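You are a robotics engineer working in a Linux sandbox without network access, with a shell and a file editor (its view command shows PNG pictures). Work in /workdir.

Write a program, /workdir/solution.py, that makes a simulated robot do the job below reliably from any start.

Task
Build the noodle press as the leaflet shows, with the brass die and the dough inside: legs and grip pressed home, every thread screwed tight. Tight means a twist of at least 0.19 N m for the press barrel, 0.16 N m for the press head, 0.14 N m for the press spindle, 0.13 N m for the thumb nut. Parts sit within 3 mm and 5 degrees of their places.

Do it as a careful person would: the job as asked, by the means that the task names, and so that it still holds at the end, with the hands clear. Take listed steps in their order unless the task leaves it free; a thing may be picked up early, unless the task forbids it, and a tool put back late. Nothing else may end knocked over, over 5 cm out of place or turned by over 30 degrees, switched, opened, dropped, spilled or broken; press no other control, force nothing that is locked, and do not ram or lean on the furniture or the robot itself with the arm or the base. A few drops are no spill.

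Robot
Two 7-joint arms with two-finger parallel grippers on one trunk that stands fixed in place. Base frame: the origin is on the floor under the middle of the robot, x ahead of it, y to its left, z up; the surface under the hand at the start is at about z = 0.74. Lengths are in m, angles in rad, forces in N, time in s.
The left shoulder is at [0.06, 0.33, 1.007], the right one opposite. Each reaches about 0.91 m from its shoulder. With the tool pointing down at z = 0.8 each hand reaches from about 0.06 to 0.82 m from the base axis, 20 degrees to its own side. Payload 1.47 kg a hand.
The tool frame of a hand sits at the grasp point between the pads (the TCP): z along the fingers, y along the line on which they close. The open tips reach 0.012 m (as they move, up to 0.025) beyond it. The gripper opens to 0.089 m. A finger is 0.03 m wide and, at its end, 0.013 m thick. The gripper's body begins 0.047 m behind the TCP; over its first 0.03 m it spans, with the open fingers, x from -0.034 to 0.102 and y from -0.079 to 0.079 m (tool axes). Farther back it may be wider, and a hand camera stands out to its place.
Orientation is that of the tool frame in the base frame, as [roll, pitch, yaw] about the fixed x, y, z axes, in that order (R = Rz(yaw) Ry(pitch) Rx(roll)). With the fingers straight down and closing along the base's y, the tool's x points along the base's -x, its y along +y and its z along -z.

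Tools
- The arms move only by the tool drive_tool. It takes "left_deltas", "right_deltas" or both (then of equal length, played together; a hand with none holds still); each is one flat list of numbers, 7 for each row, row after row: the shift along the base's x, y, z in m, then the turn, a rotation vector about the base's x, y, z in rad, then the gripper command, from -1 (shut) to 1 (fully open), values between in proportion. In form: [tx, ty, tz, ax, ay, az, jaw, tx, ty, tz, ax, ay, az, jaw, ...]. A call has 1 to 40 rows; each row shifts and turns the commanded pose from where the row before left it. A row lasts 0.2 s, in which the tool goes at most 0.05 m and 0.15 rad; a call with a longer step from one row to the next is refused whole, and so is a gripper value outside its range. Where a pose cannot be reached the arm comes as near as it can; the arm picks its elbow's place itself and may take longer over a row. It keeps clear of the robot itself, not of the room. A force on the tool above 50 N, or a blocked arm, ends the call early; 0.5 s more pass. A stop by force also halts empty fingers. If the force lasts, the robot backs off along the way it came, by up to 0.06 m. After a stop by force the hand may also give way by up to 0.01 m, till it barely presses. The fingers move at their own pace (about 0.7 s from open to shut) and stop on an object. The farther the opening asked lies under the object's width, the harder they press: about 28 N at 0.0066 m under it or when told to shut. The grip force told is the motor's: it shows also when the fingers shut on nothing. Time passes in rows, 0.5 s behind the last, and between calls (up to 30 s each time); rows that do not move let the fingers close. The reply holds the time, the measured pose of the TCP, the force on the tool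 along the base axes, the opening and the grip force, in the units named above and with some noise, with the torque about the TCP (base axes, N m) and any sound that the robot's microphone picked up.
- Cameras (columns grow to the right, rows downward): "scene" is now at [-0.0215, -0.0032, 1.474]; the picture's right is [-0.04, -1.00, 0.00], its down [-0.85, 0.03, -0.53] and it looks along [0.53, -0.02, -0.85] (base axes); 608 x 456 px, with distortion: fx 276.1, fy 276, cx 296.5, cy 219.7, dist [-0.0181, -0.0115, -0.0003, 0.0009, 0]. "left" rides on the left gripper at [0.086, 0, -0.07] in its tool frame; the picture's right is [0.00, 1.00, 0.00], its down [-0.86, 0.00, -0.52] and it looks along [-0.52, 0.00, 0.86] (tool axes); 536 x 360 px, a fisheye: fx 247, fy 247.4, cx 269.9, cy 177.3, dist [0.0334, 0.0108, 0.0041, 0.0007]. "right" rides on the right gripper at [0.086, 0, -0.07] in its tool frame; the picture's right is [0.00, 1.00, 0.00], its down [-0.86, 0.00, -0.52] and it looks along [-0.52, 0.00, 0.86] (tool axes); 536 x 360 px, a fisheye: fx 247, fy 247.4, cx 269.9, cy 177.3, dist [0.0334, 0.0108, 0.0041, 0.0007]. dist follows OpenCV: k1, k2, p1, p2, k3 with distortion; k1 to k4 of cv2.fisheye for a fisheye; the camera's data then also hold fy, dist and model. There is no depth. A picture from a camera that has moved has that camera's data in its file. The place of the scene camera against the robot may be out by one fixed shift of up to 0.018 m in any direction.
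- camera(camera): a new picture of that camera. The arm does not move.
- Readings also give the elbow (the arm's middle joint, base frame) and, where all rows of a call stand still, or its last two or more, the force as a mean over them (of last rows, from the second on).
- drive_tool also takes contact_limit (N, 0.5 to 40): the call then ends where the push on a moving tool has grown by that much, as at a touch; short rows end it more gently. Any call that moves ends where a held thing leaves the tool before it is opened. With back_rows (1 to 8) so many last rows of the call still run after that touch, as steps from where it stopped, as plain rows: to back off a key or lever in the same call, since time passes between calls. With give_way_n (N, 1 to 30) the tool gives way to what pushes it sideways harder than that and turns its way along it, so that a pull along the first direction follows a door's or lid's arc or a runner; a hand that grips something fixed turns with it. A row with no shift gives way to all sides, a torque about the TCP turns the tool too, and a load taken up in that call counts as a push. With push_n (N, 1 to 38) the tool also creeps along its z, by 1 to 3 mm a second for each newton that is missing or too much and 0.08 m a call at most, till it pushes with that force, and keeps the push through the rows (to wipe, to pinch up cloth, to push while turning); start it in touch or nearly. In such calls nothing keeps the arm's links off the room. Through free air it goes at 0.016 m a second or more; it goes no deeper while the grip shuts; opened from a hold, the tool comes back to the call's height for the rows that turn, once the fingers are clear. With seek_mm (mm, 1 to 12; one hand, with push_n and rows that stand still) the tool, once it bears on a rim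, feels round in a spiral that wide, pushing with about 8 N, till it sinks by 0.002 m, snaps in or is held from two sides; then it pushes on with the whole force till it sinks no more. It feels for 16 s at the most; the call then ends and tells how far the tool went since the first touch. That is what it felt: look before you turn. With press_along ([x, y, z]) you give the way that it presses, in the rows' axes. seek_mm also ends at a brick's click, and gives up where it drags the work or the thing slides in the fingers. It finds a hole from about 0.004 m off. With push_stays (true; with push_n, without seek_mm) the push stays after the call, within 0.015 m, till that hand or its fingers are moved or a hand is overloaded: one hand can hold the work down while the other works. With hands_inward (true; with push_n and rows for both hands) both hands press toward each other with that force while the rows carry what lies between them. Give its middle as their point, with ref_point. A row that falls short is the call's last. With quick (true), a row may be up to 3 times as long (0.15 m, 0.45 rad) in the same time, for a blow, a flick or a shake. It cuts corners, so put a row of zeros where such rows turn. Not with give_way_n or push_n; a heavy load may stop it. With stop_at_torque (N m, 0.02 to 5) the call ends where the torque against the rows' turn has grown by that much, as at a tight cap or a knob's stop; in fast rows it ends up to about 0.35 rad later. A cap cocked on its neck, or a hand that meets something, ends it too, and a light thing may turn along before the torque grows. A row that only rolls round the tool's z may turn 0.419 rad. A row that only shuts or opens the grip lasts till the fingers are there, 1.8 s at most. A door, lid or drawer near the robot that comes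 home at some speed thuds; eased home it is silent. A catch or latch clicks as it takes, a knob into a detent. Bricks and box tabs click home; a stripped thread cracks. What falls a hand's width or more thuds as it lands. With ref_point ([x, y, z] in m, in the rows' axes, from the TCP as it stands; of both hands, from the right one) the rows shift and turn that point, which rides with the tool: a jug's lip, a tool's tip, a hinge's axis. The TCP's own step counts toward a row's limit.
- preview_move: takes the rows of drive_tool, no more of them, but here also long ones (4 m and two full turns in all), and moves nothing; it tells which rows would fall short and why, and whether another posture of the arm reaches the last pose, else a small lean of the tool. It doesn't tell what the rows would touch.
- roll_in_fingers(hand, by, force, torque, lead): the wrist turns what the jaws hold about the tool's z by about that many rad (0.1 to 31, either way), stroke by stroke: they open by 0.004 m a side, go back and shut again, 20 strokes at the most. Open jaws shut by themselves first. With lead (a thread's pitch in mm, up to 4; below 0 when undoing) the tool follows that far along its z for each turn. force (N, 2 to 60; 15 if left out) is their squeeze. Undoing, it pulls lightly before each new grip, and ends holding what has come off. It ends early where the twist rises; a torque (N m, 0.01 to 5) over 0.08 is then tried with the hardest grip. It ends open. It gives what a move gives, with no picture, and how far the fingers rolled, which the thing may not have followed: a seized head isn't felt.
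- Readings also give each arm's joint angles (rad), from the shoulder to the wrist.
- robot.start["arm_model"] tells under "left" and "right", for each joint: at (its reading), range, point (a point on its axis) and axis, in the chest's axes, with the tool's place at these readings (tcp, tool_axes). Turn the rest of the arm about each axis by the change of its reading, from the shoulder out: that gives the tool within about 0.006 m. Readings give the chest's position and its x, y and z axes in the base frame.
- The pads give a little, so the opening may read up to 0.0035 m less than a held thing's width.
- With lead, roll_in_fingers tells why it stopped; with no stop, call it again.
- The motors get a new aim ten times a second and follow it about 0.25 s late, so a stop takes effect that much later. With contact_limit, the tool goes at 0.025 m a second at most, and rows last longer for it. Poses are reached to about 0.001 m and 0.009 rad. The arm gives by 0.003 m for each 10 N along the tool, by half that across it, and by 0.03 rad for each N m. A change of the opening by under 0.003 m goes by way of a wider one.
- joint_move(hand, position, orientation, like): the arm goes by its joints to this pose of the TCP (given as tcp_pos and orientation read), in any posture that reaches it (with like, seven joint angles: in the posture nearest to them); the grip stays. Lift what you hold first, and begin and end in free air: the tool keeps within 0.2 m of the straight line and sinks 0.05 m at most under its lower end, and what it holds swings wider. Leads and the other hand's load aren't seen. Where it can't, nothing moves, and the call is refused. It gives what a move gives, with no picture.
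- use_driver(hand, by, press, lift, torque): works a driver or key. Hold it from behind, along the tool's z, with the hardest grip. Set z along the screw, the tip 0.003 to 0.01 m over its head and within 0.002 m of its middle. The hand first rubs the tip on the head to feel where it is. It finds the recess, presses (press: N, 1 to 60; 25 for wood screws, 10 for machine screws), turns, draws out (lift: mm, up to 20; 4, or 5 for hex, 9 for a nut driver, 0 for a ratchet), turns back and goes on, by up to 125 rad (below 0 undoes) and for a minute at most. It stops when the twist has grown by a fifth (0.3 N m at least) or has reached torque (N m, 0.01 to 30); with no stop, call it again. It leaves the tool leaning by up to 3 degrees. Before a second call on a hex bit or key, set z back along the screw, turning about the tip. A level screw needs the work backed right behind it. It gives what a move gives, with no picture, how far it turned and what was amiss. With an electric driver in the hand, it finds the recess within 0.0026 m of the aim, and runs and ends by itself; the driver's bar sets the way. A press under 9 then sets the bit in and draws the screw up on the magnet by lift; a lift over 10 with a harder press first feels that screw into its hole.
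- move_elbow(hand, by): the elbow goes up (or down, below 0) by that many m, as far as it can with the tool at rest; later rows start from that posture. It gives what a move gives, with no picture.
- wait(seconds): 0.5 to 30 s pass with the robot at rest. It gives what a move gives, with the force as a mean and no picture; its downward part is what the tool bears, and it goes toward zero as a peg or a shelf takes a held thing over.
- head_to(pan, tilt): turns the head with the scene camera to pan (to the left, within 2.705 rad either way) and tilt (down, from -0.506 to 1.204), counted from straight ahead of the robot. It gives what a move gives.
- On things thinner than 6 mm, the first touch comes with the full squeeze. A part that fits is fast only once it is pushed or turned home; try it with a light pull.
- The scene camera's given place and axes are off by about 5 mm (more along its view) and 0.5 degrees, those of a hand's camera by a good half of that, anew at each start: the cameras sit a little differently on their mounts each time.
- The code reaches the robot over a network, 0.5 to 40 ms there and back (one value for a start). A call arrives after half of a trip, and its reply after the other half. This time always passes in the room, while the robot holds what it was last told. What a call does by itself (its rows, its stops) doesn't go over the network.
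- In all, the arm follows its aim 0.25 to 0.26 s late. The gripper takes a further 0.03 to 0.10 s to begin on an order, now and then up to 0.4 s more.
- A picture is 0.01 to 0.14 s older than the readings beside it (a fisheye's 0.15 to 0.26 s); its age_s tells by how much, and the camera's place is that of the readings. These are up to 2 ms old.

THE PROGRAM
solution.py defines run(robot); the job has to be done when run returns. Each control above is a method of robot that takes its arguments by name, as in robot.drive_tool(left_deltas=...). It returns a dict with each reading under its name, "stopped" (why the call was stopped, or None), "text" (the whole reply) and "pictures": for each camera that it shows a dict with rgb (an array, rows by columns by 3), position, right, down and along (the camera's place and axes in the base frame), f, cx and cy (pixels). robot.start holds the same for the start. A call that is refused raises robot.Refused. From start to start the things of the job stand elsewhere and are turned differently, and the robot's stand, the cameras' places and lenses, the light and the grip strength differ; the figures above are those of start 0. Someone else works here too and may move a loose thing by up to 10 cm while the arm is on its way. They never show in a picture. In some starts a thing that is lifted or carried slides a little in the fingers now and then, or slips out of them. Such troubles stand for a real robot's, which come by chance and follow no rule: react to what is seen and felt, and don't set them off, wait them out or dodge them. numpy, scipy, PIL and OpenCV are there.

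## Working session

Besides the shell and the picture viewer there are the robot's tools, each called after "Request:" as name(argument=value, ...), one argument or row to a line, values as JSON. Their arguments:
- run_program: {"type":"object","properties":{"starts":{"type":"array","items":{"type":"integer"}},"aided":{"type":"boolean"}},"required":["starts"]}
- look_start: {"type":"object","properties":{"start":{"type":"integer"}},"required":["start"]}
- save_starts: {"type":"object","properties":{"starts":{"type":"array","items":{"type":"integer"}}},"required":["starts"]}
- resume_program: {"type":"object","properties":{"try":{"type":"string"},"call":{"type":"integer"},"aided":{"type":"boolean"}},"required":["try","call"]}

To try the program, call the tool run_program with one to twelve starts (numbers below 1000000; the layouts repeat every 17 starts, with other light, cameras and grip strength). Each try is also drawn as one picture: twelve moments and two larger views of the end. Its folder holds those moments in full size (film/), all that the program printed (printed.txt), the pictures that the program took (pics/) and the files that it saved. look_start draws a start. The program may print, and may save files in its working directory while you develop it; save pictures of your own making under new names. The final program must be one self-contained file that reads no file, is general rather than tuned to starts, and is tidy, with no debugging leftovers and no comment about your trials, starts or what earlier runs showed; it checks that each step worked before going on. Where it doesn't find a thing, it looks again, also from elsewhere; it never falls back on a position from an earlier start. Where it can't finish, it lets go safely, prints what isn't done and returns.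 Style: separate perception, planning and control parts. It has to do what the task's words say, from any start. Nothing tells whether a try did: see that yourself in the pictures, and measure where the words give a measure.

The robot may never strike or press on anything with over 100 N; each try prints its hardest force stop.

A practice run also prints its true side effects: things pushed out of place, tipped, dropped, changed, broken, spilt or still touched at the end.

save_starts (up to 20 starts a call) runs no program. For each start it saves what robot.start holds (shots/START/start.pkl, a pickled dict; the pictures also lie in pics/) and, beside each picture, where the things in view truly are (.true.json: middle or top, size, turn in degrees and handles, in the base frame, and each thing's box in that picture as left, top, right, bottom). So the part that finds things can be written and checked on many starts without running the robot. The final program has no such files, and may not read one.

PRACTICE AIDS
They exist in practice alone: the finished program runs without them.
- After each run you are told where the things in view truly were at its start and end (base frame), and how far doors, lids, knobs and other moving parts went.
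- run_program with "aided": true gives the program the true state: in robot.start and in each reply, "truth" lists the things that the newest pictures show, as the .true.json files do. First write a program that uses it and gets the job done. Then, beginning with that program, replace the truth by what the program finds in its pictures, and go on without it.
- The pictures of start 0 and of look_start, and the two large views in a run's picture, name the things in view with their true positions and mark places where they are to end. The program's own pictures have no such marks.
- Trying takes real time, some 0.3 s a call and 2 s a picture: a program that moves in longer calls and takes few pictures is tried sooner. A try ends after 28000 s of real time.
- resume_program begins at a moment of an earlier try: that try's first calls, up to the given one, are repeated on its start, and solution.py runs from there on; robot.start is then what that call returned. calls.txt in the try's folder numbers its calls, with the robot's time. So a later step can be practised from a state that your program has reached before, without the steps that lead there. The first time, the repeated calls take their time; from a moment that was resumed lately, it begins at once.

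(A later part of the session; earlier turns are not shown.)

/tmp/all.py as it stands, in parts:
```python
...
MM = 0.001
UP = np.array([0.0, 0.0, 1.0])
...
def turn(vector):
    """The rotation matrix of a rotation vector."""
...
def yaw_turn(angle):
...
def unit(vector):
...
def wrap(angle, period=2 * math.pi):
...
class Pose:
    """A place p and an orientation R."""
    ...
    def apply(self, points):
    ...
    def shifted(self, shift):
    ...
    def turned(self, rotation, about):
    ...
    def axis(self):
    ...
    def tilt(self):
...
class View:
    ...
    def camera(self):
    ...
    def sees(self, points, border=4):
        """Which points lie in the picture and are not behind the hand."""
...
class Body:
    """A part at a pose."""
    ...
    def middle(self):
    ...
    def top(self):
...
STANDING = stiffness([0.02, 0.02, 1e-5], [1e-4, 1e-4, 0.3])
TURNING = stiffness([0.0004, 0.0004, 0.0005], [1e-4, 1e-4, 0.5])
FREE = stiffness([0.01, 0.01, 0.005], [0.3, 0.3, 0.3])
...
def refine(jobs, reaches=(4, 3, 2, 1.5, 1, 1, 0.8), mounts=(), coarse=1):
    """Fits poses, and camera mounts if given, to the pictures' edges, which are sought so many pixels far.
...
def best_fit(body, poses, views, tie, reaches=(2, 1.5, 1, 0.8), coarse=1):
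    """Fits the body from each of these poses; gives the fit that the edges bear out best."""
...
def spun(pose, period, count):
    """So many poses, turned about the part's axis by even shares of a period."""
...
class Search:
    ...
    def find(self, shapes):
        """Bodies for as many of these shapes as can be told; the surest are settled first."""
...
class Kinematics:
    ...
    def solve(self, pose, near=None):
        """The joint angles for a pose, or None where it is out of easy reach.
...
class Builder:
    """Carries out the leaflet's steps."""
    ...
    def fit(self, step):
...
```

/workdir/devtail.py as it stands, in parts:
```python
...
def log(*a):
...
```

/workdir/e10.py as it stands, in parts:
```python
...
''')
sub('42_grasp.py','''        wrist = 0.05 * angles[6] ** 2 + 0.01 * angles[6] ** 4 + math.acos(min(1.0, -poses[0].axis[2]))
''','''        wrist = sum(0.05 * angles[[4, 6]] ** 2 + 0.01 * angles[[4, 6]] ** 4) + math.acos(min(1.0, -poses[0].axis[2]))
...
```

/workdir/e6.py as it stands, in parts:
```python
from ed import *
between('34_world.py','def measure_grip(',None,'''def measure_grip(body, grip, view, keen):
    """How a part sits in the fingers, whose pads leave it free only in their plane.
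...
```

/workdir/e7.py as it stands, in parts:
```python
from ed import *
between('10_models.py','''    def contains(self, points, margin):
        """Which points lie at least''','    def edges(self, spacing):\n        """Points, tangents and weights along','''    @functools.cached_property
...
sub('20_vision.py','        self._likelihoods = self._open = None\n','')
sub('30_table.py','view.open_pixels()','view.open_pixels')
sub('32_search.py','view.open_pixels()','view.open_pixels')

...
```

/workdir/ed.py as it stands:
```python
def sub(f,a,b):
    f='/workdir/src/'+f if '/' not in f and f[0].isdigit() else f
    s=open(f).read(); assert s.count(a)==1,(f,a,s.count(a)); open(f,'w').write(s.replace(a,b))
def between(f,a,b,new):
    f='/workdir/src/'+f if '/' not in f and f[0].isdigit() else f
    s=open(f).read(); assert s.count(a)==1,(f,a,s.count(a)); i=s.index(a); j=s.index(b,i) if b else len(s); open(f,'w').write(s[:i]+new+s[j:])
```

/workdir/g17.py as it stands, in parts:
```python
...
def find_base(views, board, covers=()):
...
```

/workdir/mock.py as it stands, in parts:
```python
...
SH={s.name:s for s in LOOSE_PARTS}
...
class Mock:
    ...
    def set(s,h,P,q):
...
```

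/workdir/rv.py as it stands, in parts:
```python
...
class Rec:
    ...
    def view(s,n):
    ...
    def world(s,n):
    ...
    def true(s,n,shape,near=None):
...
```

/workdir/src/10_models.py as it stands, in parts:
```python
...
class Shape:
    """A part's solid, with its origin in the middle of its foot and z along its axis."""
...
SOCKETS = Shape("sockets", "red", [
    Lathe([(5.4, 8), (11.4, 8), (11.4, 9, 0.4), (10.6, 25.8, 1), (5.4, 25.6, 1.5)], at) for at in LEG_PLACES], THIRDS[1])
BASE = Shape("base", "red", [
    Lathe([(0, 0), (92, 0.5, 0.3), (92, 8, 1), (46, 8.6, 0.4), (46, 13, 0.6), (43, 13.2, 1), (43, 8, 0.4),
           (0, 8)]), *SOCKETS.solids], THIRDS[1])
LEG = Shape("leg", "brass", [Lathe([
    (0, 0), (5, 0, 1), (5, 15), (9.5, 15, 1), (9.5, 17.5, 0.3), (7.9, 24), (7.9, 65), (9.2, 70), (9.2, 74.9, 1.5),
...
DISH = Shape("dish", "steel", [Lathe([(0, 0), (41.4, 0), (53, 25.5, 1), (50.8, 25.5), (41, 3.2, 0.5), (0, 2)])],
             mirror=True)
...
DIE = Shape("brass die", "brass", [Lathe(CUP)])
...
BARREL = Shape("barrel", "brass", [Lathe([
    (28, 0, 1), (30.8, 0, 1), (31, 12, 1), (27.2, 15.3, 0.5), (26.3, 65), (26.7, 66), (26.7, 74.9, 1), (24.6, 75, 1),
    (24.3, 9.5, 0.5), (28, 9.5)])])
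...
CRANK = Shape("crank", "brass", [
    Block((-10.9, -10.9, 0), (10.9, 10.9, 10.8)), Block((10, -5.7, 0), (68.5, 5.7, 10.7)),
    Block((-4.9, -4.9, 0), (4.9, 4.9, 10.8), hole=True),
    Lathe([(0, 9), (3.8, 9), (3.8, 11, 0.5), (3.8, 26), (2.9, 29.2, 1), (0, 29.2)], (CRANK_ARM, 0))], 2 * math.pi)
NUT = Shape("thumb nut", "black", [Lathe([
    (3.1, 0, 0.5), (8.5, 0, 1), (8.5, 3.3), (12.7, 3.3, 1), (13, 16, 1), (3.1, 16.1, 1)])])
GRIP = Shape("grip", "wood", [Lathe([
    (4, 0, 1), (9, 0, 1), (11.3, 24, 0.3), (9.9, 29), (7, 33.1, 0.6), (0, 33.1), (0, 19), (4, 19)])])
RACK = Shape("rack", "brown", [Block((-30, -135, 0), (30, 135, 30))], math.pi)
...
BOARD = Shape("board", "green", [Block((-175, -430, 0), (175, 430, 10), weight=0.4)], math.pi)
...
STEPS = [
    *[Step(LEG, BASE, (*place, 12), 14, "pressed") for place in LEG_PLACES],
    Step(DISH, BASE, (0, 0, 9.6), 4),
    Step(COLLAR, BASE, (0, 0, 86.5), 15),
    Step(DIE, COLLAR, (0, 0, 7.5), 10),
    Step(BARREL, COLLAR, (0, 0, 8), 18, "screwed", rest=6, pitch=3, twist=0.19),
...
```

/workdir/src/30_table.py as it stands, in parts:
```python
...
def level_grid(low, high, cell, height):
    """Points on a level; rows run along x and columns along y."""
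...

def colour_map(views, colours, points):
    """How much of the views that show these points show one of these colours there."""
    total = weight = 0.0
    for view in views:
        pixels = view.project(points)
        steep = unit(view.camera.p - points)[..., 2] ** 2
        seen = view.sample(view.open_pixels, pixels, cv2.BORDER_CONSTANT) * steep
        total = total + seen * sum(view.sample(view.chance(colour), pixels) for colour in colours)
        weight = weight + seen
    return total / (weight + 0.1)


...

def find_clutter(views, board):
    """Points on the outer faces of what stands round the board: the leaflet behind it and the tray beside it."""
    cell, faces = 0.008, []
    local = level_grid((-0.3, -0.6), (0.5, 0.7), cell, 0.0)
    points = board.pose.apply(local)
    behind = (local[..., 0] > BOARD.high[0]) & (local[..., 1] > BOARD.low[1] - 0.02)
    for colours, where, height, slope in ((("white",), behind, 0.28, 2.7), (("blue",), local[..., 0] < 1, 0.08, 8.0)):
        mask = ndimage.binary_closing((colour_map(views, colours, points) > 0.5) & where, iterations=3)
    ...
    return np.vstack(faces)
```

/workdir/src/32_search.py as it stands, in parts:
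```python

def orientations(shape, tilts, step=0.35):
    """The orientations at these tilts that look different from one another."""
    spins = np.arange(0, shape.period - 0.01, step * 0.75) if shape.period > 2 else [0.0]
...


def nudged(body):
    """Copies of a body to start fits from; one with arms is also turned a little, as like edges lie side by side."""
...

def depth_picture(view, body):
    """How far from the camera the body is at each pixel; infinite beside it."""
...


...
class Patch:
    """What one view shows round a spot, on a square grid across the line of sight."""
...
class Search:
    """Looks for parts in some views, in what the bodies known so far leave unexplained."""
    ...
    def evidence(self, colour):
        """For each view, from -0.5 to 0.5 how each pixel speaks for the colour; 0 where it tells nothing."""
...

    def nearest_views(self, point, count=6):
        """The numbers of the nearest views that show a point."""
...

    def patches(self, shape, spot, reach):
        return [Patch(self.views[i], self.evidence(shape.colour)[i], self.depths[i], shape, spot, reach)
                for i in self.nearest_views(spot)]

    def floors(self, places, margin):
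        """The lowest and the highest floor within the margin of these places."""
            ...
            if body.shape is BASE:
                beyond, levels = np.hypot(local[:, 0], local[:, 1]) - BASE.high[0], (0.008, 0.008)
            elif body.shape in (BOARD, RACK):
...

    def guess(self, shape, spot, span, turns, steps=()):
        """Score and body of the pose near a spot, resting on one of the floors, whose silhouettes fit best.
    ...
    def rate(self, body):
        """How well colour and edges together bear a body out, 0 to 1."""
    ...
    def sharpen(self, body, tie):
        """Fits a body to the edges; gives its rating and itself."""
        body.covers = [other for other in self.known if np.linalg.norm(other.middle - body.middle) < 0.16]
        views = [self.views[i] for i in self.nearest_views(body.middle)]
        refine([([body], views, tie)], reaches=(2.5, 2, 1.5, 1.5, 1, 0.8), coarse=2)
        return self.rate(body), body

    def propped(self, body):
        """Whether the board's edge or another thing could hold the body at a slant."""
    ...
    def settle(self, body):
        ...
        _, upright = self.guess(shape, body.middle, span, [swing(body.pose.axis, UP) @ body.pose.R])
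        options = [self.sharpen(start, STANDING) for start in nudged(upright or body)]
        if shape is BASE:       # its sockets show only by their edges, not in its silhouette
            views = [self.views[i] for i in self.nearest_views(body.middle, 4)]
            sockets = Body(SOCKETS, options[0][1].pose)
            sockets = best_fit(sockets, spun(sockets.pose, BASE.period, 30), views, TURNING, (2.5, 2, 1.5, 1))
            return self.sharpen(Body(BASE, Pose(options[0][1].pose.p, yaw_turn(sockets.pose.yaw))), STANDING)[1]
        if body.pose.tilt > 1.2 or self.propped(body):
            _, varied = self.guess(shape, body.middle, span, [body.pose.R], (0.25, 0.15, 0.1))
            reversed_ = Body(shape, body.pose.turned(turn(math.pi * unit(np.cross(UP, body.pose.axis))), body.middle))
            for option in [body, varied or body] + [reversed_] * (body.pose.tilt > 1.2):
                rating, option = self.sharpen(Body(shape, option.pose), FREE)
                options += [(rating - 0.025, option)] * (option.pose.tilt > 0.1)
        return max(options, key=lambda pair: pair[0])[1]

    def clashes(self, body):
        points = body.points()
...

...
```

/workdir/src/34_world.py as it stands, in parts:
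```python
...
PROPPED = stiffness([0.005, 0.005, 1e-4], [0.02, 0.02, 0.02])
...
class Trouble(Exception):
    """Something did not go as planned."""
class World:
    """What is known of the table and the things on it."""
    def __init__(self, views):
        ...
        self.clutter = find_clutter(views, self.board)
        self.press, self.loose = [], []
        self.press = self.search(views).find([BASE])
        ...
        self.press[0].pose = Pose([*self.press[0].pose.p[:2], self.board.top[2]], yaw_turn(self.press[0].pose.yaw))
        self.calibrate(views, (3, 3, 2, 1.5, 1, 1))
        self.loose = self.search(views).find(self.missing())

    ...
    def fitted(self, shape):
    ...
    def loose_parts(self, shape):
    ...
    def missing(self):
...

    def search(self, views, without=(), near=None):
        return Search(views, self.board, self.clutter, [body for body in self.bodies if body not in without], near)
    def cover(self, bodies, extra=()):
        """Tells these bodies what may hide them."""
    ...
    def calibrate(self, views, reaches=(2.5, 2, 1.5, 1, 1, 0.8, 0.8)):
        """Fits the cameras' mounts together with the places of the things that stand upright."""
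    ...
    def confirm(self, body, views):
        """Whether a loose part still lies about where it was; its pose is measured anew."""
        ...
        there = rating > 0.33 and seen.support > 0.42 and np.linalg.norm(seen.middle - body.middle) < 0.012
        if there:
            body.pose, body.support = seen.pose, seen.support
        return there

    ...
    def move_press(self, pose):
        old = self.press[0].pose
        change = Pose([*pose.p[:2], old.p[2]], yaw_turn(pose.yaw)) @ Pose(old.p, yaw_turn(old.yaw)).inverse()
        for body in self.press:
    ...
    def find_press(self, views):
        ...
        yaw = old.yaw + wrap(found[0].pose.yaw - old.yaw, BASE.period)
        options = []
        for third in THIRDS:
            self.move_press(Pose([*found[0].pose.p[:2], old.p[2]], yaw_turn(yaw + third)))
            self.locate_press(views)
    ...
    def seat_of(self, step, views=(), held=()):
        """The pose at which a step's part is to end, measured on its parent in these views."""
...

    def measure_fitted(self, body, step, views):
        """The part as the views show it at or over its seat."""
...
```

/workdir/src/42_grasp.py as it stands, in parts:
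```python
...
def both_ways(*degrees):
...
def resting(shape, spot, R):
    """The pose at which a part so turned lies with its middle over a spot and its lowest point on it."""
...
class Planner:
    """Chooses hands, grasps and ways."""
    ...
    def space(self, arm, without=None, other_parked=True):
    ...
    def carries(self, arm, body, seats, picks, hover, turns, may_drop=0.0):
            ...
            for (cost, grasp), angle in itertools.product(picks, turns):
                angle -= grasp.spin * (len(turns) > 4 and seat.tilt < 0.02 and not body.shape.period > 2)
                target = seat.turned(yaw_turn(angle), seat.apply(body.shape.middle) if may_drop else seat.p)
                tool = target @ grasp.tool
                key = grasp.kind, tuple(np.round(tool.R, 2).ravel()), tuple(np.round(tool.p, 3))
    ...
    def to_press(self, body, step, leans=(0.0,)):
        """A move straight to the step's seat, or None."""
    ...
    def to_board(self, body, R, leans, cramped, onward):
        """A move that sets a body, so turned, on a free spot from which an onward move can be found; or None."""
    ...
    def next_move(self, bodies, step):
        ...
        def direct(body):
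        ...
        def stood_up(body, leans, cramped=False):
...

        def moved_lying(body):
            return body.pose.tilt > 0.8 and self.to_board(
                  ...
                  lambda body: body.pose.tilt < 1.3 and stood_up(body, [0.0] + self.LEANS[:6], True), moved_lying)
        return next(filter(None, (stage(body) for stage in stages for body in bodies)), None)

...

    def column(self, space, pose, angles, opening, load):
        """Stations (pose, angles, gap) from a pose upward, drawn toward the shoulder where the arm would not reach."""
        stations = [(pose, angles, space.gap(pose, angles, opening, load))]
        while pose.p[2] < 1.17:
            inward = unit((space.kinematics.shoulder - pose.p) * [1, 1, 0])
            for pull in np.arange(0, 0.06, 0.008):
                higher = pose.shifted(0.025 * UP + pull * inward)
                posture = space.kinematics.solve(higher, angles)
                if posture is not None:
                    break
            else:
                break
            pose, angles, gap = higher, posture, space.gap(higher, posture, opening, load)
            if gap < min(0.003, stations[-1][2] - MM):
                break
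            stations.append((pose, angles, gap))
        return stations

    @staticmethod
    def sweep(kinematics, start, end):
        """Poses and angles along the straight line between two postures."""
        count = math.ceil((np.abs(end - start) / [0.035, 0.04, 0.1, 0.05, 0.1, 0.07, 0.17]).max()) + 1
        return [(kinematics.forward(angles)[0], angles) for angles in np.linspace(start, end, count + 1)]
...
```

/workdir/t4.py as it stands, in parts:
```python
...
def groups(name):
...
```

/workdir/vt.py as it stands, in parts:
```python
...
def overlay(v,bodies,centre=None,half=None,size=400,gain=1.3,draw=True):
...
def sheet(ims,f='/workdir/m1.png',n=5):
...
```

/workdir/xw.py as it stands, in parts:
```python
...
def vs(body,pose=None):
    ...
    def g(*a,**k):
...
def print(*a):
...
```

```bash
cd /workdir; export OMP_NUM_THREADS=1 OPENBLAS_NUM_THREADS=1; cat > e1.py <<'E'
from ed import *
# --- base finder
sub('30_table.py','''def find_clutter(views, board):''','''def find_base(views, board):
    """The base, told by its red rim, which stays in sight round whatever stands on it."""
    cell = 0.003
    points = board.pose.apply(level_grid(BOARD.low, BOARD.high, cell, BOARD.height + BASE_PLATE))
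    beyond = np.hypot(*np.mgrid[-36:37, -36:37]) * cell - BASE.high[0]
    rim = -np.sign(beyond) * (np.abs(beyond) < 0.012)
    scores = cv2.filter2D(colour_map(views, ("red",), points), -1, rim / np.sum(rim > 0), borderType=cv2.BORDER_CONSTANT)
    if scores.max() < 0.3:
        return None
    base = Body(BASE, Pose([*points.reshape(-1, 3)[scores.argmax(), :2], board.top[2]]))
    views = nearest_views(views, base.middle)
    refine([([base], views, STANDING)], (2.5, 2, 1.5, 1), coarse=2)
    sockets = best_fit(Body(SOCKETS, base.pose), spun(base.pose, BASE.period, 30), views[:4], TURNING, (2.5, 2, 1.5, 1))
    return best_fit(base, [Pose(base.pose.p, yaw_turn(sockets.pose.yaw))], views, STANDING)


def find_clutter(views, board):''')
sub('30_table.py','''def colour_map(''','''def nearest_views(views, point, count=6):
    """The nearest of the views that show a point."""
    showing = [view for view in views if view.sees(point[None])[0]]
    return sorted(showing, key=lambda view: np.linalg.norm(view.camera.p - point))[:count]


def colour_map(''')
sub('10_models.py','''LEG = Shape(''','''BASE_PLATE = 8 * MM     # the thickness of its plate
LEG = Shape(''')
f='32_search.py'
between(f,'    def nearest_views(self','    def floors(','''    def patches(self, shape, spot, reach):
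        layers = dict(zip(self.views, zip(self.evidence(shape.colour), self.depths)))
        return [Patch(view, *layers[view], shape, spot, reach) for view in nearest_views(self.views, spot)]

''')
sub(f,'''BASE.high[0], (0.008, 0.008)''','''BASE.high[0], (BASE_PLATE, BASE_PLATE)''')
sub(f,'''        views = [self.views[i] for i in self.nearest_views(body.middle)]
        refine([([body], views, tie)], reaches=(2.5, 2, 1.5, 1.5, 1, 0.8), coarse=2)
        return self.rate(body), body
''','''        refine([([body], nearest_views(self.views, body.middle), tie)], (2.5, 2, 1.5, 1.5, 1, 0.8), coarse=2)
        return self.rate(body), body

    def right_way_round(self, body, other_way, tie, margin):
        """The body, or the same part in the other pose if its edges show better there by that margin."""
        views = nearest_views(self.views, body.middle)
        same, other = (best_fit(body, [pose], views, tie, (2.5, 2, 1.5, 1, 0.8)) for pose in (body.pose, other_way))
        gain = (other.support - 0.35) * other.shown / (same.shown + 1) - (same.support - 0.35)
        return other if gain > margin else body
''')
between(f,'        options = [self.sharpen(start, STANDING)','    def clashes(','''        options = [self.sharpen(start, STANDING) for start in nudged(upright or body)]
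        standing = options[0][1]
        if body.pose.tilt > 1.2 or self.propped(body):
            _, varied = self.guess(shape, body.middle, span, [body.pose.R], (0.25, 0.15, 0.1))
            for pose in [body.pose, (varied or body).pose] + [end_for_end(body)] * (body.pose.tilt > 1.2):
                rating, option = self.sharpen(Body(shape, pose), FREE)
                options += [(rating - 0.025, option)] * (option.pose.tilt > 0.1)
        best = max(options, key=lambda pair: pair[0])[1]
        if shape not in TWO_ENDED:
            return best
        if best.pose.tilt > 0.8:
            return self.right_way_round(best, end_for_end(best), FREE, 0.0)
        return self.right_way_round(best, end_for_end(standing), STANDING, 0.08)

''')
sub(f,'''def depth_picture(''','''def end_for_end(body):
    """A body's pose with its two ends exchanged."""
    return body.pose.turned(turn(math.pi * unit(np.cross(body.pose.axis, [0.1, 0.2, 1]))), body.middle)


def depth_picture(''')
sub(f,'''
def orientations(''','''TWO_ENDED = (LEG, DIE, BARREL, NUT, GRIP)      # these have much the same silhouette either way round


def orientations(''')
f='34_world.py'
between(f,'        self.press, self.loose = [], []','        self.calibrate(views, (3','''        self.press, self.loose = [self.find_base(views)], []
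''')
sub(f,'''    def search(self, views,''','''    def find_base(self, views):
        base = find_base(views, self.board)
        if not base:
            raise Trouble("the base is not to be seen")
        return base

    def search(self, views,''')
between(f,'''        old = self.press[0].pose
        found = self.search''','        options = []','''        old, found = self.press[0].pose, self.find_base(views).pose
        yaw = old.yaw + wrap(found.yaw - old.yaw, BASE.period)
''')
sub(f,'Pose([*found[0].pose.p[:2], old.p[2]], yaw_turn(yaw + third))','Pose(found.p, yaw_turn(yaw + third))')
sub(f,'''        if there:
            body.pose, body.support = seen.pose, seen.support
''','''        if there and body.shape in TWO_ENDED:
            seen = search.right_way_round(seen, end_for_end(seen), PROPPED, 0.08 if standing else 0.04)
        if there:
            body.pose, body.support = seen.pose, seen.support
''')
E
python3 e1.py; cat > g15.py <<'E'
from rv import *
from multiprocessing import Pool
G=[]
def rwr(self, body, other_way, tie, margin):
    views = nearest_views(self.views, body.middle)
    same, other = (best_fit(body, [pose], views, tie, (2.5, 2, 1.5, 1, 0.8)) for pose in (body.pose, other_way))
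    gain = (other.support - 0.35) * other.shown / (same.shown + 1) - (same.support - 0.35)
    G.append((body.shape.name,round(gain,2),round(other.support-same.support,2),round(math.degrees(body.pose.tilt)))); return body
Search.right_way_round=rwr
def job(a):
    R=Rec(*a); out=[]
    for n,r in enumerate(R.rec):
        G.clear()
        if 'approach' in r['where'][-2:]:
            v=R.view(n); w=R.world(n)
            b=min(w.loose,key=lambda b:np.linalg.norm(np.cross(b.middle-v.tool.p,v.tool.axis)))
            if b.shape in TWO_ENDED: w.confirm(b,[v])
            out+=[('c '+g[0]+' L'*(g[3]>45),*g[1:],a[1],n) for g in G]
    G.clear(); vs=[]
    for m in R.M.values(): m.fix=Pose()
    for n,r in enumerate(R.rec):
        if r['world']: break
        vs.append(R.view(n))
    w=World(vs); old=R.world(n)
    d=[min([np.linalg.norm(o.middle-b.middle) for b in w.bodies if b.shape is o.shape]+[9]) for o in old.bodies]
    print(a[1],len(w.bodies),len(old.bodies),'%.1f'%(max(d)*1e3),sum(b.sure for b in w.loose),sum(b.sure for b in old.loose),end='; ',flush=True)
    return out+[('s '+g[0],*g[1:],a[1]) for g in G]
jobs=[(int(d[5:8]),int(d.split('start')[1])) for d in glob.glob('runs/02[5-8]_start*') if glob.glob(d+'/rec.pkl')]
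with Pool(2,maxtasksperchild=1) as p: res=sum(p.map(job,jobs,1),[])
print()
for name in sorted({r[0] for r in res}):
    rs=sorted([r for r in res if r[0]==name],key=lambda r:-r[1]); print(name,len(rs),'median',np.median([r[1] for r in rs]),*[tuple(float(x) for x in r[1:]) for r in rs[:5]])
E
time timeout 570 python3 g15.py
```

```text
42 17 17 0.1 14 14; 60 17 17 0.1 14 14; 61 17 17 0.0 14 14; 31 17 17 0.1 13 13; 37 17 17 0.0 14 14; 32 17 17 0.1 13 13; 26 17 17 0.1 14 14; 41 17 17 0.1 15 15; 28 17 17 0.2 14 14; 65 17 17 0.0 12 12; 34 17 17 0.2 13 13; 51 17 17 0.1 14 14; 45 17 17 0.1 14 14; 39 17 17 0.1 14 14; 50 17 17 0.1 15 15; 53 17 17 0.1 14 14; 21 17 17 0.3 13 13; 46 17 17 0.1 14 14; 30 17 17 0.1 13 13; 52 17 17 0.1 14 14; 29 17 17 0.1 14 14; 47 17 17 0.1 13 13; 18 17 17 0.1 13 13; 54 17 17 0.1 14 14; 55 17 17 0.1 13 13; 
real	9m30.020s
user	16m25.954s
sys	0m49.179s
```

```bash
cd /workdir; export OMP_NUM_THREADS=1 OPENBLAS_NUM_THREADS=1; sed -i 's/^    G.clear(); vs=\[\]/    G.clear(); vs=[]\n    if a[1] not in (23,19,20,27,57,58,65,31): return out/' g15.py; time timeout 570 python3 g15.py
```

```text
31 17 17 0.1 13 13; 65 17 17 0.0 12 12; 27 17 17 0.6 14 14; 19 17 17 0.2 14 14; 57 17 17 0.1 12 12; 20 17 17 0.1 14 14; 58 17 17 0.1 15 15; 23 17 16 4.0 7 11; 
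c barrel 33 median -0.51 (-0.37, -0.36, 15.0, 21.0, 39.0) (-0.38, -0.38, 15.0, 55.0, 39.0) (-0.42, -0.41, 0.0, 42.0, 36.0) (-0.42, -0.42, 0.0, 34.0, 41.0) (-0.44, -0.44, 0.0, 39.0, 43.0)
c brass die 32 median -0.15 (0.04, 0.21, 21.0, 23.0, 39.0) (-0.03, 0.14, 0.0, 21.0, 33.0) (-0.03, 0.14, 0.0, 18.0, 33.0) (-0.04, 0.13, 0.0, 34.0, 38.0) (-0.05, 0.11, 0.0, 42.0, 33.0)
c grip 34 median -0.445 (-0.28, -0.26, 0.0, 58.0, 94.0) (-0.3, -0.33, 0.0, 51.0, 65.0) (-0.31, -0.31, 0.0, 41.0, 58.0) (-0.31, -0.31, 0.0, 53.0, 63.0) (-0.33, -0.34, 0.0, 55.0, 79.0)
c grip L 7 median -0.33 (-0.19, -0.17, 85.0, 30.0, 81.0) (-0.23, -0.23, 85.0, 47.0, 64.0) (-0.3, -0.31, 85.0, 37.0, 63.0) (-0.33, -0.35, 85.0, 54.0, 129.0) (-0.33, -0.34, 85.0, 20.0, 63.0)
c leg 94 median -0.24 (-0.11, -0.11, 0.0, 46.0, 18.0) (-0.11, -0.12, 0.0, 52.0, 18.0) (-0.12, -0.12, 0.0, 46.0, 21.0) (-0.14, -0.16, 0.0, 41.0, 18.0) (-0.14, -0.13, 0.0, 28.0, 18.0)
c leg L 7 median -0.15 (0.09, 0.1, 90.0, 65.0, 35.0) (-0.08, -0.06, 91.0, 65.0, 60.0) (-0.15, -0.14, 89.0, 60.0, 38.0) (-0.15, -0.13, 90.0, 54.0, 31.0) (-0.15, -0.13, 86.0, 54.0, 47.0)
c thumb nut 39 median -0.28 (-0.03, -0.1, 3.0, 54.0, 106.0) (-0.19, -0.22, 0.0, 51.0, 62.0) (-0.19, -0.21, 0.0, 55.0, 76.0) (-0.2, -0.24, 0.0, 21.0, 103.0) (-0.21, -0.23, 0.0, 34.0, 67.0)
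c thumb nut L 6 median -0.16999999999999998 (-0.06, -0.13, 91.0, 19.0, 58.0) (-0.12, -0.19, 91.0, 53.0, 58.0) (-0.13, -0.2, 51.0, 28.0, 60.0) (-0.21, -0.24, 49.0, 46.0, 58.0) (-0.22, -0.22, 50.0, 45.0, 60.0)
s barrel 8 median -0.305 (-0.23, -0.23, 0.0, 23.0) (-0.26, -0.26, 17.0, 65.0) (-0.28, -0.29, 0.0, 27.0) (-0.3, -0.3, 17.0, 31.0) (-0.31, -0.31, 0.0, 20.0)
s brass die 8 median -0.135 (-0.1, -0.02, 0.0, 65.0) (-0.1, 0.03, 0.0, 58.0) (-0.13, -0.0, 0.0, 31.0) (-0.13, 0.01, 0.0, 20.0) (-0.14, -0.11, 25.0, 23.0)
s grip 8 median -0.030000000000000002 (0.17, 0.07, 0.0, 65.0) (0.04, 0.02, 86.0, 20.0) (-0.01, -0.04, 0.0, 23.0) (-0.01, -0.09, 0.0, 58.0) (-0.05, -0.11, 0.0, 19.0)
s leg 24 median -0.07 (-0.03, -0.02, 0.0, 65.0) (-0.03, -0.03, 0.0, 23.0) (-0.04, -0.04, 0.0, 57.0) (-0.04, -0.03, 0.0, 57.0) (-0.05, -0.05, 0.0, 31.0)
s thumb nut 8 median -0.28 (-0.04, -0.03, 84.0, 19.0) (-0.07, -0.07, 50.0, 23.0) (-0.13, -0.13, 48.0, 57.0) (-0.28, -0.31, 0.0, 31.0) (-0.28, -0.33, 0.0, 27.0)
real	5m38.794s
user	9m37.338s
sys	0m19.794s
```

```bash
cd /workdir; export OMP_NUM_THREADS=1 OPENBLAS_NUM_THREADS=1; cat > g18.py <<'E'
from rv import *
R=Rec(28,65); ims=[]
for n in 35,57,60:
    v=R.view(n); w=R.world(n); b=min(w.loose_parts(LEG),key=lambda b:np.linalg.norm(np.cross(b.middle-v.tool.p,v.tool.axis)))
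    w.cover([b]); a=best_fit(b,[b.pose],[v],PROPPED,(2.5,2,1.5,1,0.8)); c=best_fit(b,[end_for_end(a)],[v],PROPPED,(2.5,2,1.5,1,0.8))
    print(n,a.support,a.shown,c.support,c.shown,w.confirm(b,[v]),b.pose.axis@a.pose.axis)
    ims+=[overlay(v,[a],draw=False),overlay(v,[a]),overlay(v,[c])]
sheet(ims,n=3)
for ns,wn in (([32,33,34],35),([54,55,56],60),([50,51,52],57),([19,20,21],35)):
    w=R.world(ns[0]); w2=R.world(wn); v=R.view(wn); b=min(w2.loose_parts(LEG),key=lambda b:np.linalg.norm(np.cross(b.middle-v.tool.p,v.tool.axis)))
    print(ns,R.rec[ns[0]]['where'],[s.name for s in w.missing()])
    for f in w.search([R.view(n) for n in ns],near=b.middle).find([LEG]): print('  ',f.middle,b.middle,f.support,f.pose.axis@b.pose.axis)
R=Rec(28,54); w=R.world(103); t=R.true(106,NUT)
for f in w.search([R.view(n) for n in (103,104,105)],near=t.middle).find([NUT]): print('nut',f.middle,t.middle,f.support,f.pose.tilt)
E
python3 g18.py
```

```text
35 0.5658036069475275 114.98259490084538 0.6694398973904864 111.56539651458267 True -0.9997321438567911
57 0.7567462682177479 100.35127657837631 0.5759479679643391 92.34193933448309 True 0.9999986422238092
60 0.6635865630346882 86.68183891715134 0.6199962668264681 78.94699237254032 True 0.9999900590214009
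[32, 33, 34] ['carry_out', 'fit', 'fetch', 'seek', 'look_round'] ['leg']
[54, 55, 56] ['carry_out', 'fit', 'fetch', 'seek', 'look_round'] ['leg']
   [0.348  0.1189 0.7691] [0.3478 0.1188 0.769 ] 0.6575748369573828 -0.9995962272877743
[50, 51, 52] ['carry_out', 'fit', 'fetch', 'seek', 'look_round'] ['leg']
   [0.4981 0.0221 0.7583] [0.498  0.0221 0.7583] 0.63007218278624 0.9999967557128354
[19, 20, 21] ['carry_out', 'fit', 'fetch', 'seek', 'look_round'] ['leg']
   [0.5563 0.4998 0.7894] [0.5564 0.4996 0.7891] 0.6644629136653443 -0.99932502313511
nut [ 0.3914 -0.1678  0.758 ] [ 0.391 -0.169  0.758] 0.6430326763024005 3.1415916883441444
```

View /workdir/m1.png

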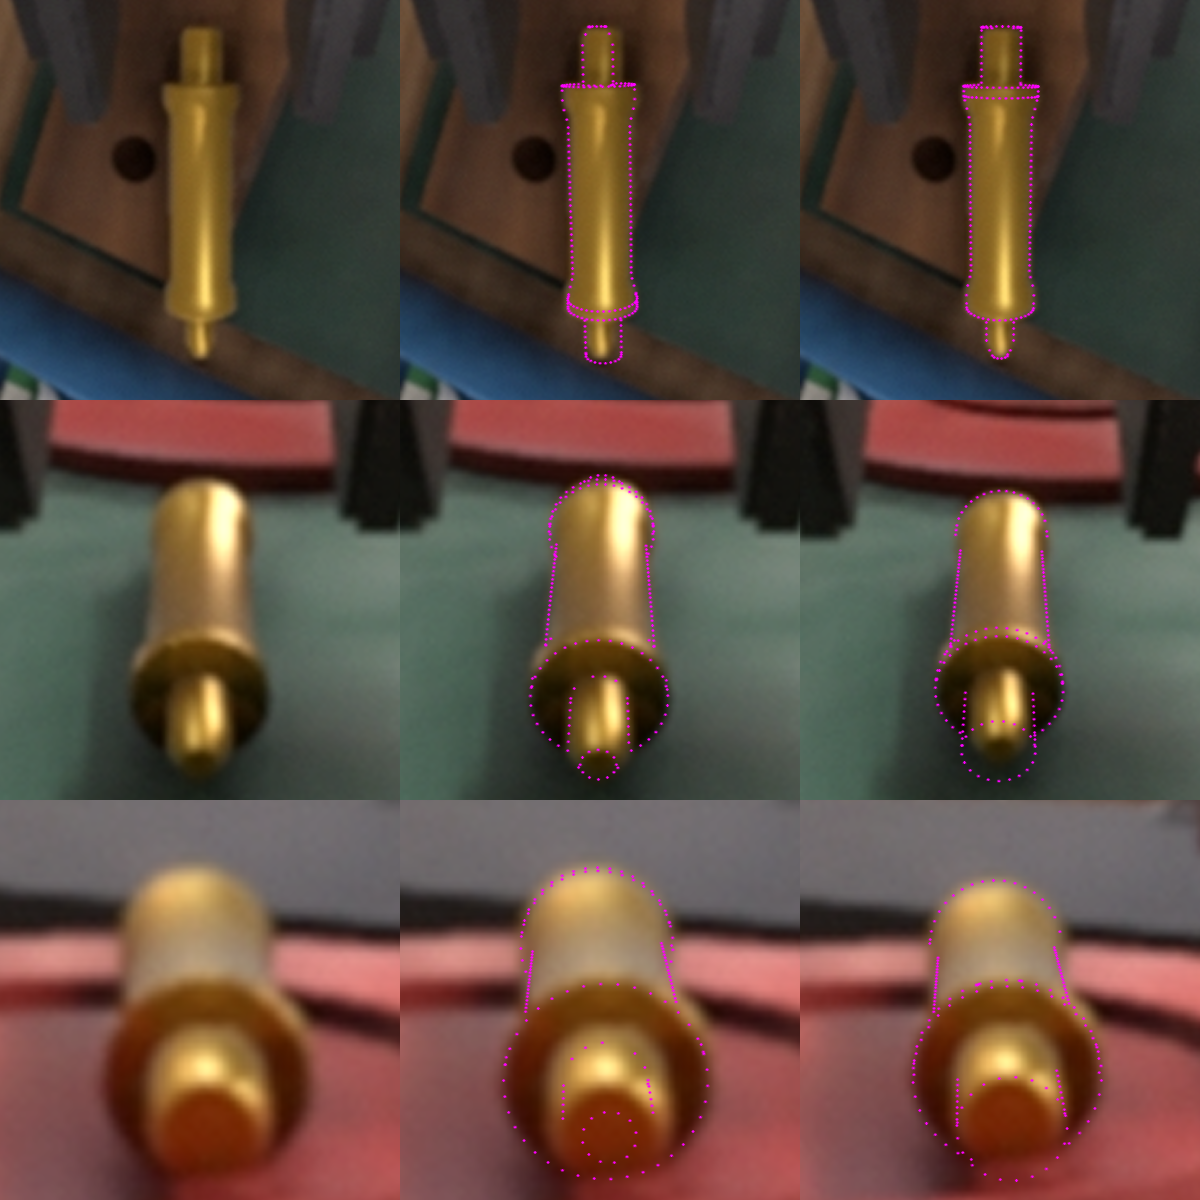

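```bash
cd /workdir; export OMP_NUM_THREADS=1 OPENBLAS_NUM_THREADS=1; cat > e2.py <<'E'
from ed import *
sub('34_world.py','''        if there and body.shape in TWO_ENDED:
            seen = search.right_way_round(seen, end_for_end(seen), PROPPED, 0.08 if standing else 0.04)
''','')
f='42_grasp.py'
sub(f,'''                angle -= grasp.spin * (len(turns) > 4 and seat.tilt < 0.02 and not body.shape.period > 2)
                target = seat.turned(yaw_turn(angle), seat.apply(body.shape.middle) if may_drop else seat.p)
''','''                spin = (math.pi * (grasp.lean < 0) - grasp.spin) * (body.shape.period < 2)     # of no matter if round
                target = (seat @ Pose(R=yaw_turn(spin))).turned(yaw_turn(angle), seat.apply(body.shape.middle) if may_drop else seat.p)
''')
between(f,'        def moved_lying(body):','        return next(filter','''        def laid_down(body):
            leans = both_ways(75, 90) if body.pose.tilt < 2.2 else both_ways(120, 135, 150)
            return body.shape.period < 2 and body.pose.tilt > 0.8 and self.to_board(
                body, turn([0, -math.pi / 2, 0]), leans, True, lambda: direct(body) or stood_up(body, self.LEANS))

        stages = (lambda body: self.to_press(body, step), direct,
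                  lambda body: body.pose.tilt < 0.02 and stood_up(body, [0.0]),
                  lambda body: stood_up(body, [0.0] + self.LEANS),
                  lambda body: body.pose.tilt < 1.3 and stood_up(body, [0.0] + self.LEANS[:6], True), laid_down,
                  lambda body: stood_up(body, self.LEANS[4:], True))
''')
between(f,'    def column(','    @staticmethod\n    def sweep','''    def column(self, space, pose, angles, opening, load):
        """Stations (pose, angles, gap) from a pose upward.

        They draw toward the shoulder where the arm would not reach, and away from the press where it is overhead.
        """
        stations = [(pose, angles, space.gap(pose, angles, opening, load))]
        while pose.p[2] < 1.17 and len(stations) < 30:
            inward = unit((space.kinematics.shoulder - pose.p) * [1, 1, 0])
            outward = unit((pose.p - self.world.press[0].pose.p) * [1, 1, 0])
            shifts = [0.025 * UP + pull * inward for pull in np.arange(0, 0.06, 0.008)]
            for shift in shifts + [yaw_turn(angle) @ outward * 0.015 for angle in [0] + both_ways(35, 70)]:
                posture = space.kinematics.solve(pose.shifted(shift), angles)
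                gap = -1.0 if posture is None else space.gap(pose.shifted(shift), posture, opening, load)
                if gap >= min(0.003, stations[-1][2] - MM):
                    break
            else:
                break
            pose, angles = pose.shifted(shift), posture
            stations.append((pose, angles, gap))
        return stations

''')
E
python3 e2.py; cat > g19.py <<'E'
import mock
from mock import *
import rv
def setup(run,S,n):
    R=rv.Rec(run,S); r=Mock(S%17); b=Builder(r); r.b=b; r.width=0
    d=R.rec[n]['world']
    def B(x):
        o=Body({**SH,'rack':RACK,'board':BOARD}[x[0]],Pose(x[1],x[2])); o.sure=True; return o
    w=World.__new__(World); w.board=B(d['board']); w.rack=B(d['rack']); w.press=[B(x) for x in d['press']]; w.loose=[B(x) for x in d['loose']]; w.clutter=R.d['clutter']
    b.world=w; b.planner=Planner(w,b.arms)
    for a in b.arms: r.set(a.hand,a.parking,a.parked_angles); a.aim=a.pose
    lg=b.let_go; b.let_go=lambda a:(setattr(r,'width',0),lg(a))[1]
    ap=b.approach; b.doubt=lambda body:setattr(body,'sure',True)
    def approach(m):
        r.width=m.grasp.width
        print('  ',m.body.shape.name,m.arm.hand,m.final,'c%.1f'%m.cost,'lean%.0f'%math.degrees(m.grasp.lean),'d%.0f'%(m.grasp.kind[3]*1e3),'hold%.0f'%(m.grasp.hold*1e3),m.body.middle,'->',m.target.p,'tilt%.0f'%math.degrees(m.target.tilt),'t%.0f'%(time.time()-b.t0))
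        return ap(m)
    b.approach=approach; b.t0=time.time()
    return b
def tryfit(b,shape):
    try: b.fit([s for s in STEPS if s.shape is shape][0]); print('  ok bad',b.link.robot.bad)
    except Trouble as e: print('  TROUBLE',e)
if __name__=='__main__':
    b=setup(28,61,104); tryfit(b,CRANK)
    b=setup(28,60,83); tryfit(b,NUT)
    for sh,n,S in ((NUT,106,54),(DIE,38,57),(BARREL,38,57),(GRIP,83,60)):
        b=setup(28,S,n); o=b.world.loose_parts(sh)[0]; print(sh.name,o.middle)
        for st in STEPS[len(b.world.press)-1:]:
            if st.shape is sh: break
            b.world.press.append(Body(st.shape,b.world.seat_of(st))); b.world.loose=[x for x in b.world.loose if x.shape is not st.shape]
        o.pose=resting(sh,np.r_[o.middle[:2],0.75],turn([math.pi,0,0])) if sh is not GRIP else resting(sh,np.r_[0.45,-0.2,0.75],turn([math.pi,0,0])); tryfit(b,sh)
E
time python3 g19.py
```

```text
   crank right False c2.7 lean-15 d0 hold5 [0.5382 0.0373 0.7774] -> [ 0.5951 -0.115   0.751 ] tilt0 t48
   crank right True c0.2 lean0 d0 hold8 [ 0.5807 -0.14    0.7646] -> [0.4694 0.0235 0.988 ] tilt0 t50
  ok bad 0
   thumb nut left False c0.9 lean30 d0 hold6 [ 0.5861 -0.251   0.7581] -> [0.56   0.2808 0.75  ] tilt0 t30
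   thumb nut left True c-1.1 lean0 d0 hold11 [0.56   0.2808 0.758 ] -> [0.5299 0.1209 1.0055] tilt0 t32
  ok bad 0
thumb nut [ 0.3907 -0.1686  0.7554]
   thumb nut right False c5.8 lean-135 d-2 hold4 [ 0.3907 -0.1686  0.758 ] -> [0.283  0.1566 0.7664] tilt90 t19
   thumb nut left False c2.3 lean60 d4 hold13 [0.2899 0.1606 0.7629] -> [ 0.2905 -0.1194  0.7564] tilt0 t27
   thumb nut left True c-1.0 lean0 d0 hold11 [ 0.2905 -0.1194  0.758 ] -> [0.3806 0.0203 1.0055] tilt0 t31
  ok bad 0
brass die [ 0.5268 -0.3193  0.7556]
   brass die right False c4.0 lean-135 d4 hold11 [ 0.5268 -0.3193  0.759 ] -> [0.5409 0.2815 0.777 ] tilt90 t33
   brass die left False c3.5 lean60 d10 hold11 [0.5499 0.2815 0.7732] -> [0.51   0.3216 0.7559] tilt0 t41
   brass die left True c0.9 lean0 d0 hold7 [0.51   0.3216 0.759 ] -> [0.5292 0.1383 0.844 ] tilt0 t44
  ok bad 0
barrel [ 0.6197 -0.0493  0.7875]
   barrel left False c2.0 lean150 d4 hold25 [ 0.6197 -0.0493  0.7874] -> [0.4525 0.3616 0.781 ] tilt90 t59
   barrel left False c2.4 lean-45 d10 hold33 [0.49   0.3616 0.781 ] -> [0.45   0.3216 0.75  ] tilt0 t71
   barrel left True c-1.2 lean0 d0 hold31 [0.45   0.3216 0.7875] -> [0.5292 0.1383 0.8505] tilt0 t73
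  ok bad 0
grip [ 0.4112 -0.0142  0.7666]
   grip left False c3.9 lean150 d2 hold11 [ 0.45   -0.2     0.7666] -> [0.4682 0.2951 0.7652] tilt90 t43
   grip left False c1.2 lean60 d2 hold12 [0.46   0.2807 0.7611] -> [0.52   0.3008 0.75  ] tilt0 t53
   grip left True c-1.2 lean0 d0 hold16 [0.52   0.3008 0.7665] -> [0.5085 0.0638 0.999 ] tilt0 t56
  ok bad 0
real	4m52.362s
user	4m49.194s
sys	0m0.465s
```

```bash
cd /workdir; cat > g20.py <<'E'
import re,glob,numpy as np
A={}
for f in glob.glob('runs/02[5-8]_start*/log.txt'):
    for l in open(f):
        m=re.search(r'fitted (v\S+) (.*?) s(\d\.\d\d) shown (\d+) dz(\S+) tilt(\d+) err\[([^\]]*)\]',l)
        if m:
            e=max(abs(float(x)) for x in m.group(7).split()); A.setdefault(m.group(2),[]).append((float(m.group(3)),e<5,m.group(1).count(',')+1,f[5:16]))
for k,a in A.items():
    t=sorted(x[0] for x in a if x[1]); print(k,len(t),t[:4],np.median(t),'FALSE',[(x[0],x[2],x[3]) for x in a if not x[1]])
E
python3 g20.py; python3 lg.py 28 65 560 640 | cut -c1-190 | head -40
```

```text
leg 95 [0.62, 0.67, 0.71, 0.71] 0.82 FALSE [(0.24, 3, '028_start60'), (0.24, 3, '028_start60'), (0.2, 3, '028_start65'), (0.21, 3, '028_start54')]
dish 32 [0.64, 0.77, 0.77, 0.81] 0.88 FALSE []
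collar 38 [0.6, 0.6, 0.6, 0.61] 0.805 FALSE [(0.25, 3, '028_start61')]
brass die 30 [0.52, 0.53, 0.57, 0.58] 0.69 FALSE []
barrel 30 [0.69, 0.71, 0.8, 0.8] 0.87 FALSE []
head 30 [0.74, 0.76, 0.76, 0.77] 0.81 FALSE []
spindle 60 [0.64, 0.65, 0.65, 0.66] 0.74 FALSE []
crank 29 [0.64, 0.67, 0.68, 0.71] 0.8 FALSE [(0.22, 3, '028_start61')]
thumb nut 28 [0.71, 0.75, 0.76, 0.76] 0.81 FALSE [(0.43, 3, '028_start54'), (0.35, 3, '028_start58')]
grip 27 [0.58, 0.58, 0.59, 0.61] 0.66 FALSE []
dough 0 [] nan FALSE [(0.15, 3, '028_start61'), (0.13, 3, '028_start58')]
 561 fitted v72 dish s0.64 shown 144 dz0.0 tilt2 err[-0.8 0.1 -0.6] tilt 2/0 
 561 #269 == collar left final c-0.6 lean0 depth0 aside0 [0.38 0.31 0.758] -> [0.361 0.112 0.837] real 971 
 568 confirm v73 collar True s0.67 err[-0. -0.3 0.5]  dyaw 0.2 
 572 closed w53.8 grip [0.3 0. 0.2] 
 577 held v74 s0.61 [-0.3 0.2 -0.4] [ 0.2 -0.1 0.4] nom err[ 0.7 -0.8 -0.3]  dyaw 1.1 
 580 #281 drive l ins p [0.3607, 0.1128, 0.8762] F [-0.9, -0.7, -4.2] w 0.0538 row 9 (left): touch 
 597 #282 drive l {'push_n': 8, 'seek_mm': 3, 'press_along': [0, 0, -1]} p [0.36, 0.1125, 0.8708] F [-2.1, 1.4, 10.3] w 0.0535 the left tool went since the first touch: [-0.0007, 0.0002, -0.
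 600 fitted v75 collar s0.60 shown 438 dz3.9 tilt4 err[ 1.1 -0.1 -1.1] tilt 4/5 dyaw 0.2 
 612 fitted v75,76,77,78 collar s0.62 shown 1926 dz3.7 tilt5 err[ 1.2 -0.1 -1.3] tilt 5/5 dyaw 0.2 
 612 !! Fitting the collar: it does not sit down in its place. 
 612 #293 == collar left final c-0.6 lean0 depth0 aside0 [0.361 0.113 0.849] -> [0.361 0.113 0.837] real 1095 
 619 confirm v79 collar True s0.65 err[ 1. 0.3 -1.2] tilt 5/5 dyaw 0.2 
 623 closed w53.9 grip [0.1 0. 1.2] 
 626 held v80 s0.67 [0.2 0.3 0. ] [ 0.4 0.8 -0.3] nom err[-0.4 -0.1 0.5] tilt 0/1 dyaw -0.6 
 630 #304 drive l ins p [0.3605, 0.1132, 0.8739] F [-0.3, -0.6, -2.2] w 0.0539 row 10 (left): touch 
 639 #305 drive l {'push_n': 8, 'seek_mm': 3, 'press_along': [0, 0, -1]} p [0.3605, 0.1134, 0.8721] F [0.9, -0.5, -2.9] w 0.0535 the left tool went since the first touch: [-0.0002, 0.0005, -
numpy/_core/fromnumeric.py:3860: RuntimeWarning: Mean of empty slice.
  return _methods._mean(a, axis=axis, dtype=dtype,
numpy/_core/_methods.py:144: RuntimeWarning: invalid value encountered in scalar divide
  ret = ret.dtype.type(ret / rcount)
```

```bash
cd /workdir; export OMP_NUM_THREADS=1 OPENBLAS_NUM_THREADS=1; cat > e3.py <<'E'
from ed import *
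sub('34_world.py','''    def measure_fitted(self''','''    def measure_dish(self, views):
        """The dish as the views show it, in its ring or knocked out of it."""
        dish = self.fitted(DISH)
        self.cover([dish])
        seated = best_fit(dish, [dish.pose], views, FREE)
        shifts = level_grid((-0.04, -0.04), (0.041, 0.041), 0.01, 0.003).reshape(-1, 3)
        knocked = best_fit(dish, map(dish.pose.shifted, shifts), views, FREE, (4, 3, 2, 1.5, 1, 0.8))
        return knocked if knocked.support > seated.support + 0.1 else seated

    def measure_fitted(self''')
E
python3 e3.py; cat > g21.py <<'E'
from rv import *
from multiprocessing import Pool
def job(a):
    R=Rec(*a); out=[]; groups=[]
    for n,r in enumerate(R.rec):
        if r['where'][-2:] in (['check_fitted','look_round'],['recover','look_round']) and len(r['world']['press'])>10:
            if groups and groups[-1][-1]==n-1: groups[-1].append(n)
            else: groups.append([n])
    for g in groups:
        vs=[R.view(n) for n in g]; w=R.world(g[0]); t0=time.time(); s=w.measure_dish(vs); t=R.true(g[-1],DISH)
        out.append(f"{a[1]} v{g[0]}x{len(g)} s{s.support:.2f} sh{s.shown:.0f} {((s.middle-t.middle)*1e3).round(1)} t{math.degrees(s.pose.tilt):.0f} {time.time()-t0:.0f}s")
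    return out
if __name__=='__main__':
  jobs=[(int(d[5:8]),int(d.split('start')[1])) for d in sorted(glob.glob('runs/02[78]_start*')) if glob.glob(d+'/rec.pkl')]
  with Pool(2) as p:
    for o in p.imap(job,jobs): print(' | '.join(o))
E
time python3 g21.py
```

```text
37 v49x3 s0.80 sh169 [-0.7  0.5 -1.6] t1 8s
39 v65x3 s0.70 sh167 [ 0.  -0.9 -4.5] t1 8s
42 v53x3 s0.74 sh171 [ 0.9  0.3 -1.9] t1 6s
45 v49x3 s0.76 sh178 [0.3 0.6 1. ] t1 7s
46 v49x3 s0.66 sh172 [ 0.   0.9 -2.4] t1 7s
47 v52x3 s0.75 sh171 [ 1.2  0.9 -2.2] t1 8s
51 v53x3 s0.68 sh170 [ 0.5 -1.3 -0.5] t1 7s
53 v49x3 s0.82 sh165 [ 0.5 -0.2 -1.2] t0 7s
52 v75x3 s0.78 sh172 [ 0.2  0.1 -0.5] t1 6s
54 v94x3 s0.82 sh172 [ 0.1  0.1 -1.6] t1 6s | 54 v108x3 s0.81 sh173 [ 0.3  0.1 -1.7] t0 7s
55 v66x3 s0.81 sh171 [0.1 1.  1.2] t0 7s
57 v107x3 s0.68 sh166 [-0.3  1.2 -1.7] t1 7s
58 v72x3 s0.78 sh171 [-0.1  0.9 -1. ] t1 7s | 58 v79x3 s0.81 sh172 [0.3 0.1 0.4] t1 7s
60 v74x3 s0.80 sh172 [ 0.4 -0.2 -0.8] t1 8s
61 v94x3 s0.73 sh171 [ 1.  -0.4 -3.6] t1 7s | 61 v98x3 s0.79 sh164 [-0.2 -0.4 -1.2] t3 7s

real	1m15.938s
user	2m8.636s
sys	0m6.644s
```

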